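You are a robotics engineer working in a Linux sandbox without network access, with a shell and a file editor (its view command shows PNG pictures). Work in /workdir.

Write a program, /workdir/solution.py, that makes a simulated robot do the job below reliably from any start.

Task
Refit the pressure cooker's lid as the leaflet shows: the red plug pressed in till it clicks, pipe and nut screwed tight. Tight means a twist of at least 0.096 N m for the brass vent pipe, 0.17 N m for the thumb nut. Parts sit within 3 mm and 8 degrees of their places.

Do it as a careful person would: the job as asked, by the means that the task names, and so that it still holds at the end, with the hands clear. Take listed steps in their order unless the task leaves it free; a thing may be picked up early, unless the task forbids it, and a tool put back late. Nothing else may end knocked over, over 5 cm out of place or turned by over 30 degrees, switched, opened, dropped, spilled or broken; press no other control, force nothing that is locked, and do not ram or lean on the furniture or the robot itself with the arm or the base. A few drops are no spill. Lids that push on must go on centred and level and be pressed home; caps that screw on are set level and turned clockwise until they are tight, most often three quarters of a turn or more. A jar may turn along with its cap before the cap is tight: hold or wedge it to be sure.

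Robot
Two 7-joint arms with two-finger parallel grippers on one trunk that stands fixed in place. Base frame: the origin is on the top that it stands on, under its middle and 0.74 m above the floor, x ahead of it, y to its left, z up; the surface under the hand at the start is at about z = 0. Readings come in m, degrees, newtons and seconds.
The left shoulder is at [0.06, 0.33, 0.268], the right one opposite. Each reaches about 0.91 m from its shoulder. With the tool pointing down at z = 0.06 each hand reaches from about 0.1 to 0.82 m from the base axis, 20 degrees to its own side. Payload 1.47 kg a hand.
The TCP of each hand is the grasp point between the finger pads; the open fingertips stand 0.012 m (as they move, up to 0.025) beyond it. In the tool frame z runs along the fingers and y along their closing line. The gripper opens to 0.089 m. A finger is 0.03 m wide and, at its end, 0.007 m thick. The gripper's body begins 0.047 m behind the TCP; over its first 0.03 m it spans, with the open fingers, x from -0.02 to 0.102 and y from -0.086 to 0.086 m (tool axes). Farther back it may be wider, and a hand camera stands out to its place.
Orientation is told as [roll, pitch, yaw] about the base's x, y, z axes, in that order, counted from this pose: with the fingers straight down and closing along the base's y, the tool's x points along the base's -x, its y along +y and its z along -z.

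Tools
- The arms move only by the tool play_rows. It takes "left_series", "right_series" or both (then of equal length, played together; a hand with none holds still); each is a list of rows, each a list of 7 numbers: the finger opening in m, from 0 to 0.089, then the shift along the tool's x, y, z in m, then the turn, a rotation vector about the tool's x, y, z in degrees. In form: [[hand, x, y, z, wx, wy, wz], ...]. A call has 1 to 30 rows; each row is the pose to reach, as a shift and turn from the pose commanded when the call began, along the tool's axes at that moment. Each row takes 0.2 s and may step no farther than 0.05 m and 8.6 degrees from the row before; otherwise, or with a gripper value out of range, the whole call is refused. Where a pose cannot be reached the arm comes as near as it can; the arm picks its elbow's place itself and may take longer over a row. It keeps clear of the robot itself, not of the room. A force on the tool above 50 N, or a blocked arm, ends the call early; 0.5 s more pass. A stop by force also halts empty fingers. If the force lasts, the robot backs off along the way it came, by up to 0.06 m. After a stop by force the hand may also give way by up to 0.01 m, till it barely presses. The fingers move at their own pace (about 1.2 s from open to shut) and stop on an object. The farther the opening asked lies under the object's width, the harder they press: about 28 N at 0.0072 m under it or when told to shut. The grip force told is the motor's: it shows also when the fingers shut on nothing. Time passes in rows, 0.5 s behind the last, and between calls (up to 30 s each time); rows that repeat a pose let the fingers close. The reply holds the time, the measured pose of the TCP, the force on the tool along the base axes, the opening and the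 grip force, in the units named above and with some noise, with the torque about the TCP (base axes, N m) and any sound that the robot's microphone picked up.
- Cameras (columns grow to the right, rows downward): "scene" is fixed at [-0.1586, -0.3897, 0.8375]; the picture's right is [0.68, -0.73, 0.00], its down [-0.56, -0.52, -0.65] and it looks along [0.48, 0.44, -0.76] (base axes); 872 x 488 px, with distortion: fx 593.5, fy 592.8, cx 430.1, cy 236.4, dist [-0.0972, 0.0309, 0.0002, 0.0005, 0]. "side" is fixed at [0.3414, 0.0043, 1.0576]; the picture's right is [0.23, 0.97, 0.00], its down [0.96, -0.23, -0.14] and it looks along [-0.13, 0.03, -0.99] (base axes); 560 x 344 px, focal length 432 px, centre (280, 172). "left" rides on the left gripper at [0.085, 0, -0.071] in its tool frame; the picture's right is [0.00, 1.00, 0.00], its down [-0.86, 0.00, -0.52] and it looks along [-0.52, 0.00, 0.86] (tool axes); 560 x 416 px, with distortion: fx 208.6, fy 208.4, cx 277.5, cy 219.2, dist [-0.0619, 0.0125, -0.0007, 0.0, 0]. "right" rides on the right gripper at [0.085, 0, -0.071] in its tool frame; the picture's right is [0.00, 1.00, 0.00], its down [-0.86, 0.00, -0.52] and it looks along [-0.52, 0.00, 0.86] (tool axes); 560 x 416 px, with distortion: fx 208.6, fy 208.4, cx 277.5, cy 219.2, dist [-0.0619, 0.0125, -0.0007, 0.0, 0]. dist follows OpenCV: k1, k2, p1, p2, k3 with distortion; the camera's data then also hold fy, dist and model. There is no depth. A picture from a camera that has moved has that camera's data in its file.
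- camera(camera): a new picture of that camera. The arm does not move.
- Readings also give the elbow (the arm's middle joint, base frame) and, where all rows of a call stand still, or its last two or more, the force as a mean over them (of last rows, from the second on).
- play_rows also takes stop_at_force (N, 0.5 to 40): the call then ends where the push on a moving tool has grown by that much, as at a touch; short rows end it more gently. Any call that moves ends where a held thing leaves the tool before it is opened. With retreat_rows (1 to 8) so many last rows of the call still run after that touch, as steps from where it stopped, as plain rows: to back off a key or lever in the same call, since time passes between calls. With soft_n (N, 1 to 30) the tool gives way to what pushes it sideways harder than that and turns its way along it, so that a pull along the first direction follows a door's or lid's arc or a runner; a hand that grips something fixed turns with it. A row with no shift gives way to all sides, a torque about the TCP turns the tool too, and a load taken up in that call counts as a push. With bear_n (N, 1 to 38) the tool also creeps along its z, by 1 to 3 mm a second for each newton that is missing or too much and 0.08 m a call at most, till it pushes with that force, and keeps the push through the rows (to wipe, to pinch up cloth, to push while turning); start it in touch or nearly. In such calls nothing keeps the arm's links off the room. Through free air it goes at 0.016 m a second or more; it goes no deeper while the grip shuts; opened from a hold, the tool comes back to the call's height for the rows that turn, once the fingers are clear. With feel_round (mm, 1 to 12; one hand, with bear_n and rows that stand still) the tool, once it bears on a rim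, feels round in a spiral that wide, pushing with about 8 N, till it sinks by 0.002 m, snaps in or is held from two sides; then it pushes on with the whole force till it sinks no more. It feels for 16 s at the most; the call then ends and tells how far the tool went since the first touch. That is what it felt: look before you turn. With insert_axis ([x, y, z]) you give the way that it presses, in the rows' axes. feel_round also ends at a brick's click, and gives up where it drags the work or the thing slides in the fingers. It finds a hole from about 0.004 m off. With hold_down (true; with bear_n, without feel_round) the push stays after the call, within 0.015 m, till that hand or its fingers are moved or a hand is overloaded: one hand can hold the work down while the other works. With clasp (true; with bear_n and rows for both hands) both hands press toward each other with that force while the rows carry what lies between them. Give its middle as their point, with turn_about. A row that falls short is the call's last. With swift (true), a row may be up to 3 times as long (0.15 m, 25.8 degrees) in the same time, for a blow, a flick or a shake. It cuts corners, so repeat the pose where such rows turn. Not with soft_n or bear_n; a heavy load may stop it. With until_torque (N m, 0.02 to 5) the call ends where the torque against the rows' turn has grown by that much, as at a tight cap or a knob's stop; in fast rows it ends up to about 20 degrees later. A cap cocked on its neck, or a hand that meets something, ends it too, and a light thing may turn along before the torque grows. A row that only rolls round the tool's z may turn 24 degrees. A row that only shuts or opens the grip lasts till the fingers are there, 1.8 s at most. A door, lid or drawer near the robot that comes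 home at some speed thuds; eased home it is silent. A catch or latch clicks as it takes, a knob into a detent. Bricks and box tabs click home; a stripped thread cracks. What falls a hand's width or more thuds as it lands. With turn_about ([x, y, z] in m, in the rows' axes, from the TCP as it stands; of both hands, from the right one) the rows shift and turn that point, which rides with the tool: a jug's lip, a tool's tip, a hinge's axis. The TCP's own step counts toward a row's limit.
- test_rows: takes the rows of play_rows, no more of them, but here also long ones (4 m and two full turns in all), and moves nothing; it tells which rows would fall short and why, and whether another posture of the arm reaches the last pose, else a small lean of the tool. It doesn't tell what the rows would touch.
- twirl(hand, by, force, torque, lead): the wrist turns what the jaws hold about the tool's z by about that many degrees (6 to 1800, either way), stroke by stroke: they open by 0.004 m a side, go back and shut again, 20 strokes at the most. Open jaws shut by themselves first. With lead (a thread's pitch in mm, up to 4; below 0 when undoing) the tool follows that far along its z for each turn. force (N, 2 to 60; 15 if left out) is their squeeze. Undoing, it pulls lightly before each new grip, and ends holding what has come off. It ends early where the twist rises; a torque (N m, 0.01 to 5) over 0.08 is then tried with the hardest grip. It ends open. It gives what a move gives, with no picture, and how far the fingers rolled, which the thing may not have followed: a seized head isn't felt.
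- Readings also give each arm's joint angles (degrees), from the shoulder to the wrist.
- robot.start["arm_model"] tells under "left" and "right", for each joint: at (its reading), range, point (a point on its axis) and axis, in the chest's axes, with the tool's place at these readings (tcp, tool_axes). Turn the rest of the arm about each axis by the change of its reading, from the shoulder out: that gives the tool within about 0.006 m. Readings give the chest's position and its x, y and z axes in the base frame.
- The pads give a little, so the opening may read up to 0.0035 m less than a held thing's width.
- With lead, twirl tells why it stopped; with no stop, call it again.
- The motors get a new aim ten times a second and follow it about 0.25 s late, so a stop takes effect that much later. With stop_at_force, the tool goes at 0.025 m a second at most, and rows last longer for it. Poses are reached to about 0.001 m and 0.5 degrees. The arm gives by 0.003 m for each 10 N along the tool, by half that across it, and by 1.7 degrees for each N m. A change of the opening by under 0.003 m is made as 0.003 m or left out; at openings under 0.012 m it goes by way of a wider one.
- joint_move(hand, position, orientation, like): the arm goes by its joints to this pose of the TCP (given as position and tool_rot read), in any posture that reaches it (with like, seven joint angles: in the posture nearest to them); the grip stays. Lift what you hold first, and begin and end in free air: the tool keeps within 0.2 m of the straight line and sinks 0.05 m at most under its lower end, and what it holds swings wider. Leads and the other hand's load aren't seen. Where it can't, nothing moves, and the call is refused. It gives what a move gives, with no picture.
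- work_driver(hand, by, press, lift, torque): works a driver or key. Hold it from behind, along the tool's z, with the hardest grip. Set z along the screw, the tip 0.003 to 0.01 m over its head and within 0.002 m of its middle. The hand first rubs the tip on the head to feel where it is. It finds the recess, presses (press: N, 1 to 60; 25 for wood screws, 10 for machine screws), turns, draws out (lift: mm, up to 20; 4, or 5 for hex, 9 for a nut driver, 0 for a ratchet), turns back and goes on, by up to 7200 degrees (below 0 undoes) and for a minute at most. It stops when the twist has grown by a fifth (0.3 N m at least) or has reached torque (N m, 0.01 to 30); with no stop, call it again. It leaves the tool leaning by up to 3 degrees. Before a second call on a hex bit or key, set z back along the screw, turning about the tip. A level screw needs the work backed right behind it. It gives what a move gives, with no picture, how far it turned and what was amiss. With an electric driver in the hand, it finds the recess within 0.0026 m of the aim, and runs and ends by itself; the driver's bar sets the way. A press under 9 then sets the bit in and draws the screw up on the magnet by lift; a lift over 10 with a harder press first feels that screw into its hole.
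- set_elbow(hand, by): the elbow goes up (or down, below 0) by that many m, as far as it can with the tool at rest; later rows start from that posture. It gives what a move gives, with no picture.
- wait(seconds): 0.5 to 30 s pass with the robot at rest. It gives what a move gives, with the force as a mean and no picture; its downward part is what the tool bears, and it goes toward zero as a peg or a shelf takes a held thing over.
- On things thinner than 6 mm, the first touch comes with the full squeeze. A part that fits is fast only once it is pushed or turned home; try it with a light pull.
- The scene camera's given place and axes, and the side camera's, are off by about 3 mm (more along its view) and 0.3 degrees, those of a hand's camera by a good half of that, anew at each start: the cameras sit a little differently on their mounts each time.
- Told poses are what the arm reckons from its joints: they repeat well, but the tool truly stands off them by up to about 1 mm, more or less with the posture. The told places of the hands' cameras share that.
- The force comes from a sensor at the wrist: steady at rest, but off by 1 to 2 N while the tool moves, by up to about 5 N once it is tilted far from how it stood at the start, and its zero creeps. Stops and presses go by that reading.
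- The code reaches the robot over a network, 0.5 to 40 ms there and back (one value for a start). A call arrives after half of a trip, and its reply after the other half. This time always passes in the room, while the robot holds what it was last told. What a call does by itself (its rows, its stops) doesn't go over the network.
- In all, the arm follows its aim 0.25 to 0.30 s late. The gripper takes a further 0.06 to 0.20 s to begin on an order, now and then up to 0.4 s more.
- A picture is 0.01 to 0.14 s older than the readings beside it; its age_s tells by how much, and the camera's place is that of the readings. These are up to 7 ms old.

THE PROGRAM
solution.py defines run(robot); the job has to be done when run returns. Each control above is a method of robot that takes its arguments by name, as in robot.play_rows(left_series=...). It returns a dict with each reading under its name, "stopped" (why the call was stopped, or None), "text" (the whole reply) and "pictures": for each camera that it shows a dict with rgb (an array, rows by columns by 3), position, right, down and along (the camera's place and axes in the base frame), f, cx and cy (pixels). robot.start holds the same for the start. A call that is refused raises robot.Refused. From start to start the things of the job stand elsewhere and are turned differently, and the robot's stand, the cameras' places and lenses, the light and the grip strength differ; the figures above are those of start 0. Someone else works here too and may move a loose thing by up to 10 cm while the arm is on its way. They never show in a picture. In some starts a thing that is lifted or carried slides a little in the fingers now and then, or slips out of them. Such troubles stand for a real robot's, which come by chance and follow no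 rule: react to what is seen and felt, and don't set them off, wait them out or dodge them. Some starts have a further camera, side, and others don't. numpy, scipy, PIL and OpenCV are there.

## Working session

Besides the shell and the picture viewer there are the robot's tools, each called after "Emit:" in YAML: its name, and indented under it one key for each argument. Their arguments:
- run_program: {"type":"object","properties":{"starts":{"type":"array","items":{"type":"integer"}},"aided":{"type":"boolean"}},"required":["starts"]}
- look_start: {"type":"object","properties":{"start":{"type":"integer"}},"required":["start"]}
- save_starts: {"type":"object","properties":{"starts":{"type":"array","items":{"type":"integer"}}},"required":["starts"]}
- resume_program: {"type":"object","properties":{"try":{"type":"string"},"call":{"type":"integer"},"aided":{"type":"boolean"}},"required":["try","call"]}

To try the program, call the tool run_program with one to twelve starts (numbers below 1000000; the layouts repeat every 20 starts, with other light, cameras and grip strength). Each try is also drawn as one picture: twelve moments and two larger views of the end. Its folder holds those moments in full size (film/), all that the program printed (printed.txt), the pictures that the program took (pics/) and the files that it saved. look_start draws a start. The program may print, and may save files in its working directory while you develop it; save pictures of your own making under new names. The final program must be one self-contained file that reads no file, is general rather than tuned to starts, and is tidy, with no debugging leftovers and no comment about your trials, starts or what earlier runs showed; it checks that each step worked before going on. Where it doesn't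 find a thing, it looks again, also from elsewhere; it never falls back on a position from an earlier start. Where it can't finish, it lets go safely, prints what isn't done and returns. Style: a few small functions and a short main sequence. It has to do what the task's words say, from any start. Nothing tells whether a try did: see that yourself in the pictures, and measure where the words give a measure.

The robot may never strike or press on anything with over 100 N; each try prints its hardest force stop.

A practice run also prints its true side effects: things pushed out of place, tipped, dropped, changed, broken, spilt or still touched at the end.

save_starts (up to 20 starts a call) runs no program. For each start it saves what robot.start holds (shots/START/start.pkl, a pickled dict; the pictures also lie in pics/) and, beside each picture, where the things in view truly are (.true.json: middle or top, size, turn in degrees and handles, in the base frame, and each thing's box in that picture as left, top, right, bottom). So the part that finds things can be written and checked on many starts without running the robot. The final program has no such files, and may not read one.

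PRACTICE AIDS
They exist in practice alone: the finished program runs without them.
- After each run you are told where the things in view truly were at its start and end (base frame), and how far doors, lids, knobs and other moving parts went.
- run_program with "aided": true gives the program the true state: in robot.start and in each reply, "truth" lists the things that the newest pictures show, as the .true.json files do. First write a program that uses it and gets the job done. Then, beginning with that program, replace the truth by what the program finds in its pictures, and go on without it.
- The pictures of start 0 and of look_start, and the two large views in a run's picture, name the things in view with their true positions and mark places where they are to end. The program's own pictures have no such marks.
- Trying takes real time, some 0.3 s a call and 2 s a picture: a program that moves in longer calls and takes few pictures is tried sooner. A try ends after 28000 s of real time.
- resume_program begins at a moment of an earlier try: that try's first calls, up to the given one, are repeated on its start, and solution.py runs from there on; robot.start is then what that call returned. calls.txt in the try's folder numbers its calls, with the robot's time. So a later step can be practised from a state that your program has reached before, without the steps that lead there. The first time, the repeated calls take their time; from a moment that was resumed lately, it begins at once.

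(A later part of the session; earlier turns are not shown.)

```bash
cd /workdir; cat t29.py; cat rp.py; cat sv.py; cat lg.sh; ls runs | tail -30
```

```text
"""t29 RUN name callfrom callto: crops about a thing's true place in all views"""
from rp import *
from sv import crop
run,name,a,b=sys.argv[1],sys.argv[2],int(sys.argv[3]),int(sys.argv[4])
D=views(run); t=[d['truth'][name] for d in D if d['call']<=b and name in (d['truth'] or {})][-1]; print(t); o=[]
for d in D:
    if a<=d['call']<=b:
        v=mk(d); c=v.pixels(np.array(t['centre']))
        if 10<c[0]<550 and 10<c[1]<350:
            im=crop(v,c,r=32,sc=4.5); cv2.putText(im,'%d'%d['call'],(3,15),0,.5,(0,255,255),1); o.append(im)
mont(o[:20],'v/a.png',5)
"""offline replay helpers: state(run, call) -> job with fake robot"""
import sys,glob,pickle
exec(open('p1.py').read()+open('p2.py').read()+open('p3.py').read()+open('p4.py').read())
from mont import mont
np.set_printoptions(precision=4, suppress=True, linewidth=200)
def views(run): return pickle.load(open(glob.glob(f'runs/{run}/views.pkl')[0],'rb'))
def mk(d):
    return View(d['picture'],np.zeros(6) if d['mount'] is None else d['mount'],[placed(p,d['pose']) for p in finger_boxes(d['width'])+([] if d['load'] is None else [d['load']])])
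class Fake:
    class Refused(Exception): pass
    def __init__(s,st): s.start=st
def state(run,call):
    D=views(run); s=int(run.split('start')[1])%20
    job=Job(Fake(pickle.load(open(f'shots/{s}/start.pkl','rb'))))
    job.table.bare[:]=False
    job.table.learn(mk(d) for d in D if d['call']<=call and (d['pose'][2]>.2))
    last=[d for d in D if d['call']<=call][-1]
    nxt=[d for d in D if d['call']>call]
    src=nxt[0] if nxt else last
    job.table.things.update(src['things']); job.table.seated.extend(src['seated'])
    for d in D:
        if d['call']<=call:
            for n,p in d['things'].items(): job.table.bare|=footprint(placed(job.table.shapes[n].points,p),.012)
    return job
def hmap(job,name=None,sc=2):
    h=job.table.heights(name)
    im=cv2.applyColorMap(np.uint8(np.clip(np.sqrt(h/.15),0,1)*255),cv2.COLORMAP_JET); im[h==0]=255
    for n,p in job.table.things.items():
        c=cells(p[:3]); cv2.putText(im,n[:3],(int(c[1]),int(c[0])),0,.3,(0,0,0)) if 0 else cv2.circle(im,(int(c[1]),int(c[0])),2,(0,0,0),-1)
    return cv2.resize(im[::-1,::-1],None,fx=sc,fy=sc,interpolation=cv2.INTER_NEAREST)
"""sv.py RUN calls... : crops of stored views about the tool's target, with the believed things drawn in"""
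import sys,glob,pickle
exec(open('p1.py').read()+open('p2.py').read()+open('p3.py').read())
from mont import mont
def views(run): return pickle.load(open(glob.glob(f'runs/{run}*/views.pkl')[0],'rb'))
def mk(d):
    return View(d['picture'],np.zeros(6) if d['mount'] is None else d['mount'],[placed(p,d['pose']) for p in finger_boxes(d['width'])+([] if d['load'] is None else [d['load']])])
def crop(v,c=(280,219),r=110,sc=2.5,lines=(),gamma=.7):
    im=cv2.copyMakeBorder(v.picture['rgb'][:,:,::-1],r,r,r,r,cv2.BORDER_CONSTANT)
    x,y=int(np.clip(c[0],0,559)),int(np.clip(c[1],0,415))
    im=cv2.resize(im[y:y+2*r,x:x+2*r],None,fx=sc,fy=sc,interpolation=cv2.INTER_CUBIC); im=np.uint8(255*(im/255.)**gamma)
    for P in lines:
        for u in (v.pixels(P)-[x-r,y-r]+.5)*sc-.5: cv2.circle(im,(int(round(u[0])),int(round(u[1]))),1,(0,255,0),-1)
    return im
if __name__=='__main__':
    D=views(sys.argv[1]); o=[]
    print([d['call'] for d in D])
    for c in sys.argv[2:]:
        d=min(D,key=lambda d:abs(d['call']-int(c))); im=crop(mk(d)); cv2.putText(im,str(d['call']),(5,20),0,.7,(0,255,255),2); o.append(im)
    mont(o,'v/a.png',3)
#!/bin/bash
# lg.sh RUN [from] [n]: compact log
awk -v f=${2:-0} '{c=substr($1,2)+0} c>=f' runs/$1/log.txt | grep -v "  test:\|until_torque\|find [a-z]* dict -> True.*\[0.[6-9][0-9]*\]$" | sed 's/the commanded pose.*one//; s/r [0-9]*: the force on.*//; s/Move(grip/(/; s/ -> None//' | cut -c1-${W:-190} | head -${3:-60}
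020_start0
021_start0
022_start0
023_start0
023_start10
023_start4
024_start10
024_start12
024_start2
024_start3
024_start4
024_start5
025_start1
025_start11
025_start12
025_start13
025_start2
025_start3
025_start4
025_start5
025_start6
025_start7
025_start8
025_start9
026_start12
027_start12
028_start11
028_start13
028_start3
028_start7
```

```bash
cd /workdir && python3 t29.py 028_start7 nut 520 900; ./lg.sh 028_start7 480 120
```

```text
{'name': 'thumb nut', 'centre': [0.358, -0.151, 0.013], 'size': [0.025, 0.025, 0.014], 'yaw': -160.0, 'tilt': 90, 'foot_top_z': [-0.005, 0.03]}
c480 t731 plan handle False -> (R ([409.8 -285.2 28.0 266.2 0] w28/42 goal[205.6 -132.9 38.0 1364.2 0] 0)) 
c485 t738 find handle list -> True [407.6 -336.0 8.0 267.1 0] <handle 407 -335 f0 y-94 t0> [0.86]
c491 t747 pick R handle -> ([410.1 -286.1 28.3 267.1 -0] w28/42 goal[205.6 -132.9 38.0 1364.2 0] 0) w 0.0281
c495 t751 sight_lid R View -> True [178.2 -23.3 13.2 1364.0 0] <lid 178 -22 f0 y-76 t0> agree 0.77
c495 t751 aim -> [194.6 -84.9 58.3 284.0 -0] <handle 264 -117 f106 y-76 t0>[263.9 -118.3 113.8 284.5 0] off [-0.4 -1.1]
c498 t756      {'stop_at_force': 3} [194.6 -84.5  87.2] -76.0 F [-0.1, 0.1, -0.5] Mz 0.01 gap 0.0281 
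c499 t758      {'bear_n': 6} [194.7 -83.9  71.2] -75.8 F [-1.5, -1.5, 4.4] Mz 0.04 gap 0.0281 
c500 t762      {'bear_n': 7, 'feel_round': 3} [194.9 -84.3  58.1] -76.4 F [-0.4, -0.2, 1.0] Mz 0.02 gap 0.0281 r 10: it sank and bears again, or is hel
c500 t762 insert [194.6 -84.9 58.3 284.0 -0] -> True [194.9 -84.3 58.1 283.6 -1]
c502 t764 fit handle 
c504 t764 plan nut False -> (R ([362.9 -166.8 28.0 210.0 0] w25/39 goal[195.1 -91.2 59.0 120.5 0] 180)) 
c509 t770 find nut list -> True [363.2 -167.5 7.0 0.0 0] <nut 364 -166 f0 y173 t0> [0.91]
c517 t780      {} [ 362.2 -167.1  113.3] -149.9 F [-0.1, 0.1, 0.4] Mz 0.01 gap 0.0 r 2: the held thing left the tool; the c
c517 t780 SETBACK the right hand did not get through: stopped in row 2 (right hand): the held thing left the tool;  (0.0, 0.0)
c546 t826 find lid dict -> True [178.9 -22.6 13.2 284.2 0] <lid 179 -21 f0 y-75 t0> [0.59, 0.39, 0.59, 0.0, 0.0]
c546 t826 find lid dict -> True [178.9 -22.6 13.2 284.2 0] <lid 179 -21 f0 y-75 t0> [0.59, 0.39, 0.59, 0.0, 0.0]
c546 t826 find nut dict -> False None <nut 358 -151 f-5 y-160 t90> [0.0, 0.37, 0.32, 0.31]
c574 t893 find nut dict -> False None <nut 358 -151 f-5 y-160 t90> [0.34, 0.0, 0.39, 0.0]
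c602 t946 find nut dict -> False None <nut 358 -151 f-5 y-160 t90> [0.34, 0.0, 0.0, 0.39]
c602 t946 SETBACK not found: nut (None, None)
c630 t1000 find lid dict -> True [178.9 -22.8 13.2 284.3 0] <lid 179 -21 f0 y-75 t0> [0.59, 0.59, 0.39, 0.0, 0.0]
c630 t1000 find lid dict -> True [178.9 -22.8 13.2 284.3 0] <lid 179 -21 f0 y-75 t0> [0.59, 0.59, 0.39, 0.0, 0.0]
c630 t1000 find nut dict -> False None <nut 358 -151 f-5 y-160 t90> [0.0, 0.36, 0.32, 0.0]
c658 t1062 find nut dict -> False None <nut 358 -151 f-5 y-160 t90> [0.34, 0.0, 0.38, 0.0]
c686 t1114 find nut dict -> False None <nut 358 -151 f-5 y-160 t90> [0.34, 0.0, 0.0, 0.38]
c686 t1114 SETBACK not found: nut (None, None)
c714 t1168 find lid dict -> True [178.8 -22.6 13.2 284.3 0] <lid 179 -21 f0 y-75 t0> [0.59, 0.39, 0.59, 0.0, 0.0]
c714 t1168 find lid dict -> True [178.8 -22.6 13.2 284.3 0] <lid 179 -21 f0 y-75 t0> [0.59, 0.39, 0.59, 0.0, 0.0]
c714 t1168 find nut dict -> False None <nut 358 -151 f-5 y-160 t90> [0.0, 0.38, 0.0, 0.39]
c742 t1232 find nut dict -> False None <nut 358 -151 f-5 y-160 t90> [0.34, 0.0, 0.39, 0.0]
c770 t1283 find nut dict -> False None <nut 358 -151 f-5 y-160 t90> [0.34, 0.0, 0.39, 0.0]
c770 t1283 SETBACK not found: nut (None, None)
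c798 t1335 find lid dict -> True [178.8 -22.7 13.2 284.3 0] <lid 179 -21 f0 y-75 t0> [0.59, 0.59, 0.39, 0.0, 0.0]
c798 t1335 find lid dict -> True [178.8 -22.7 13.2 284.3 0] <lid 179 -21 f0 y-75 t0> [0.59, 0.59, 0.39, 0.0, 0.0]
c798 t1335 find nut dict -> True [357.6 -151.1 12.5 -69.8 90] <nut 358 -151 f-5 y-160 t90> [0.0, 0.38, 0.29, 0.7]
c800 t1335 plan nut False -> (R ([365.9 -173.8 27.7 290.2 59] w25/39 goal[370.0 -120.0 7.0 -55.9 0] 0)) 
c806 t1368 find nut list -> True [358.2 -148.3 12.5 -129.9 90] <nut 358 -151 f-5 y-160 t90> [0.59, 0.5, 0.42, 0.44, 0.32]
c806 t1368 pick R nut w 0.0388
c808 t1368 plan nut False -> (R ([358.2 -148.3 28.0 230.1 0] w25/39 goal[370.0 -120.0 12.5 -55.9 90] 0)) 
c814 t1376 find nut list -> True [358.9 -152.5 12.5 -59.3 90] <nut 358 -151 f-5 y-160 t90> [0.72]
c814 t1376 pick R nut w 0.0388
c816 t1376 plan nut False -> (R ([371.3 -173.3 27.7 300.7 59] w25/39 goal[370.0 -120.0 7.0 -55.9 0] 0)) 
c822 t1384 find nut list -> True [356.0 -148.0 7.0 -59.3 0] <nut 358 -151 f-5 y-160 t90> [0.57, 0.49, 0.42, 0.43, 0.0]
c822 t1384 pick R nut w 0.0388
c824 t1384 plan nut False -> (R ([356.0 -148.0 28.0 210.7 0] w25/39 goal[196.1 -90.6 59.0 60.4 0] 180)) 
c830 t1392 find nut list -> True [357.6 -151.5 12.5 -67.0 90] <nut 358 -151 f-5 y-160 t90> [0.8]
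c830 t1392 pick R nut w 0.0388
c832 t1392 plan nut False -> (R ([367.1 -173.7 27.7 293.0 59] w25/39 goal[370.0 -120.0 7.0 -55.9 0] 0)) 
c838 t1399 find nut list -> True [356.1 -147.6 7.0 -67.0 180] <nut 358 -151 f-5 y-160 t90> [0.61]
c838 t1399 pick R nut w 0.0388
c840 t1399 plan nut False -> (R ([352.1 -160.8 28.6 253.0 55] w25/39 goal[370.0 -120.0 13.9 304.1 105] 0)) 
c846 t1405 find nut list -> True [360.0 -148.6 7.0 -67.0 180] <nut 358 -151 f-5 y-160 t90> [0.65]
c846 t1405 pick R nut w 0.0388
c848 t1405 plan nut False -> (R ([355.9 -161.9 28.6 253.0 55] w25/39 goal[370.0 -120.0 13.9 664.1 105] 0)) 
c854 t1410 find nut list -> True [356.2 -150.8 7.0 293.0 180] <nut 358 -151 f-5 y-160 t90> [0.66]
c854 t1410 pick R nut w 0.0388
c856 t1410 plan nut False -> (R ([352.2 -164.0 28.6 253.0 55] w25/39 goal[370.0 -120.0 13.9 1024.1 105] 0)) 
c862 t1415 find nut list -> True [357.2 -147.7 12.5 667.7 90] <nut 358 -151 f-5 y-160 t90> [0.64]
c862 t1415 pick R nut w 0.0388
c864 t1415 plan nut False -> (R ([372.0 -166.9 27.7 307.7 59] w25/39 goal[370.0 -120.0 7.0 1024.1 0] 0)) 
c870 t1421 find nut list -> True [355.6 -148.4 7.0 1027.7 0] <nut 358 -151 f-5 y-160 t90> [0.61]
c870 t1421 pick R nut w 0.0388
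c872 t1421 plan nut False -> (R ([355.6 -148.4 28.0 217.7 0] w25/39 goal[196.1 -90.6 59.0 1140.4 0] 180)) 
c878 t1429 find nut list -> True [357.8 -152.0 12.5 1016.7 90] <nut 358 -151 f-5 y-160 t90> [0.75]
c878 t1429 pick R nut w 0.0388
c878 t1429 SETBACK no good grip on the nut (None, None)
c880 t1429 plan nut False -> (R ([368.6 -173.6 27.7 296.7 59] w25/39 goal[370.0 -120.0 7.0 1024.1 0] 0)) 
c886 t1436 find nut list -> True [355.9 -147.6 7.0 1016.7 180] <nut 358 -151 f-5 y-160 t90> [0.59, 0.52, 0.44, 0.28, 0.45]
c886 t1436 pick R nut w 0.0388
c888 t1436 plan nut False -> (R ([352.8 -161.1 28.6 256.7 55] w25/39 goal[370.0 -120.0 13.9 1384.1 105] 0)) 
c894 t1442 find nut list -> True [358.2 -149.5 7.0 1016.7 180] <nut 358 -151 f-5 y-160 t90> [0.65]
c894 t1442 pick R nut w 0.0388
c896 t1442 plan nut False -> (R ([355.0 -163.0 28.6 256.7 55] w25/39 goal[370.0 -120.0 13.9 1744.1 105] 0)) 
c902 t1447 find nut list -> True [358.2 -149.4 7.0 1376.7 180] <nut 358 -151 f-5 y-160 t90> [0.66]
c902 t1447 pick R nut w 0.0388
c904 t1447 plan nut False -> (R ([355.0 -163.0 28.6 256.7 55] w25/39 goal[370.0 -120.0 13.9 2104.1 105] 0)) 
c910 t1452 find nut list -> True [357.3 -150.5 12.5 1729.5 90] <nut 358 -151 f-5 y-160 t90> [0.77]
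c910 t1452 pick R nut w 0.0388
c912 t1452 plan nut False -> (R ([365.4 -173.3 27.7 289.5 59] w25/39 goal[370.0 -120.0 7.0 2104.1 0] 0)) 
c918 t1458 find nut list -> True [356.5 -148.0 7.0 2089.5 180] <nut 358 -151 f-5 y-160 t90> [0.65]
c918 t1458 pick R nut w 0.0388
c920 t1458 plan nut False -> (R ([351.6 -161.0 28.6 249.5 55] w25/39 goal[370.0 -120.0 13.9 2464.1 105] 0)) 
c926 t1464 find nut list -> True [357.6 -150.3 12.5 2091.2 90] <nut 358 -151 f-5 y-160 t90> [0.8]
c926 t1464 pick R nut w 0.0388
c928 t1464 plan nut False -> (R ([366.4 -172.9 27.7 291.2 59] w25/39 goal[370.0 -120.0 7.0 2464.1 0] 0)) 
c934 t1470 find nut list -> True [356.4 -147.6 7.0 2451.2 180] <nut 358 -151 f-5 y-160 t90> [0.64]
c934 t1470 pick R nut w 0.0388
c936 t1470 plan nut False -> (R ([351.9 -160.8 28.6 251.2 55] w25/39 goal[370.0 -120.0 13.9 2824.1 105] 0)) 
c942 t1476 find nut list -> True [357.4 -150.4 12.5 2450.5 90] <nut 358 -151 f-5 y-160 t90> [0.79]
c942 t1476 pick R nut w 0.0388
c944 t1476 plan nut False -> (R ([365.9 -173.0 27.7 290.5 59] w25/39 goal[370.0 -120.0 7.0 2824.1 0] 0)) 
c950 t1482 find nut list -> True [356.3 -148.0 7.0 2810.5 180] <nut 358 -151 f-5 y-160 t90> [0.63]
c950 t1482 pick R nut w 0.0388
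c952 t1482 plan nut False -> (R ([351.7 -161.1 28.6 250.5 55] w25/39 goal[370.0 -120.0 13.9 3184.1 105] 0)) 
c958 t1488 find nut list -> True [356.5 -149.1 12.5 2824.3 90] <nut 358 -151 f-5 y-160 t90> [0.64]
c958 t1488 pick R nut w 0.0388
c958 t1488 SETBACK no good grip on the nut (None, None)
c961 t1490 plan nut False -> (R ([370.2 -169.1 27.7 304.3 59] w25/39 goal[370.0 -120.0 7.0 3184.1 0] 0)) 
c967 t1497 find nut list -> True [584.1 497.9 7.0 0.0 0] <nut 358 -151 f-5 y-160 t90> [0.58, 0.51, 0.43, 0.44, 0.62]
c967 t1497 pick R nut w 0.0388
c973 t1508 plan nut False -> (L ([584.1 497.9 28.0 225.0 0] w25/39 goal[196.1 -90.6 59.0 3213.0 0] 180)) 
c978 t1514 find nut list -> True [692.8 10.9 12.5 3.6 90] <nut 358 -151 f-5 y-160 t90> [0.0, 0.49, 0.37, 0.65, 0.56]
c978 t1514 pick L nut w 0.0388
c978 t1514 SETBACK the nut is out of reach (None, None)
c978 t1514 SETBACK the nut is out of reach (None, None)
```

View /workdir/v/a.png

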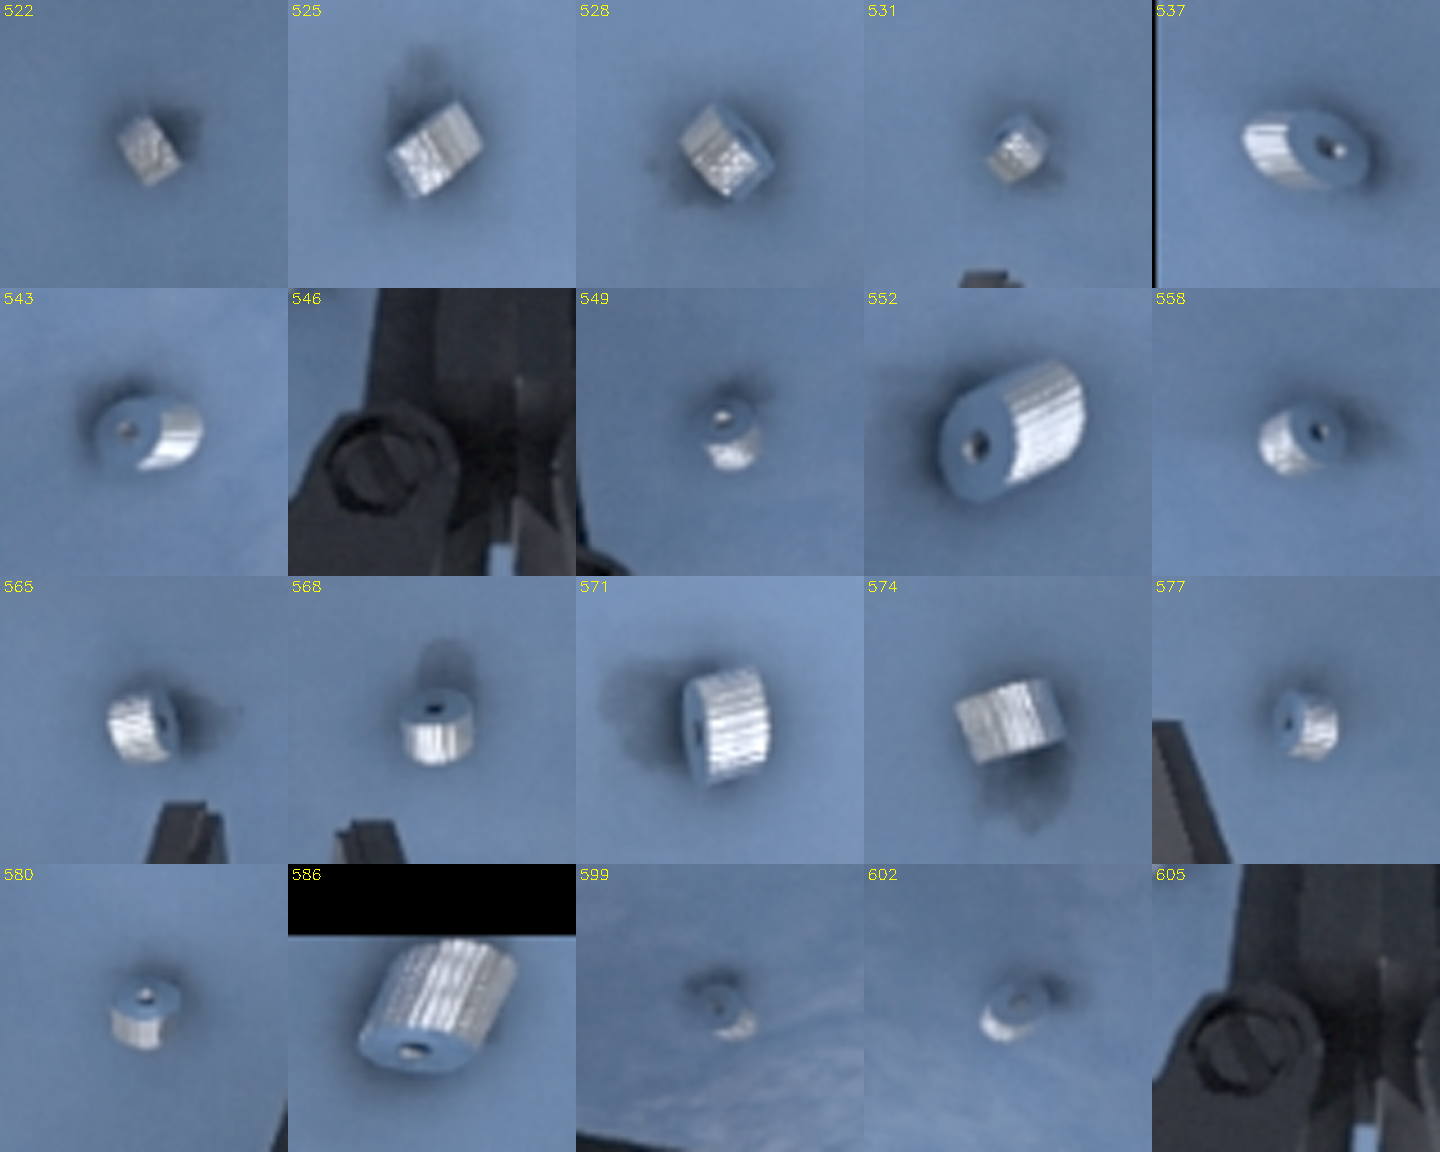

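```bash
cd /workdir && python3 t29.py 028_start7 nut 800 930
```

```text
{'name': 'thumb nut', 'centre': [0.358, -0.151, 0.013], 'size': [0.025, 0.025, 0.014], 'yaw': -160.0, 'tilt': 90, 'foot_top_z': [-0.005, 0.03]}
```

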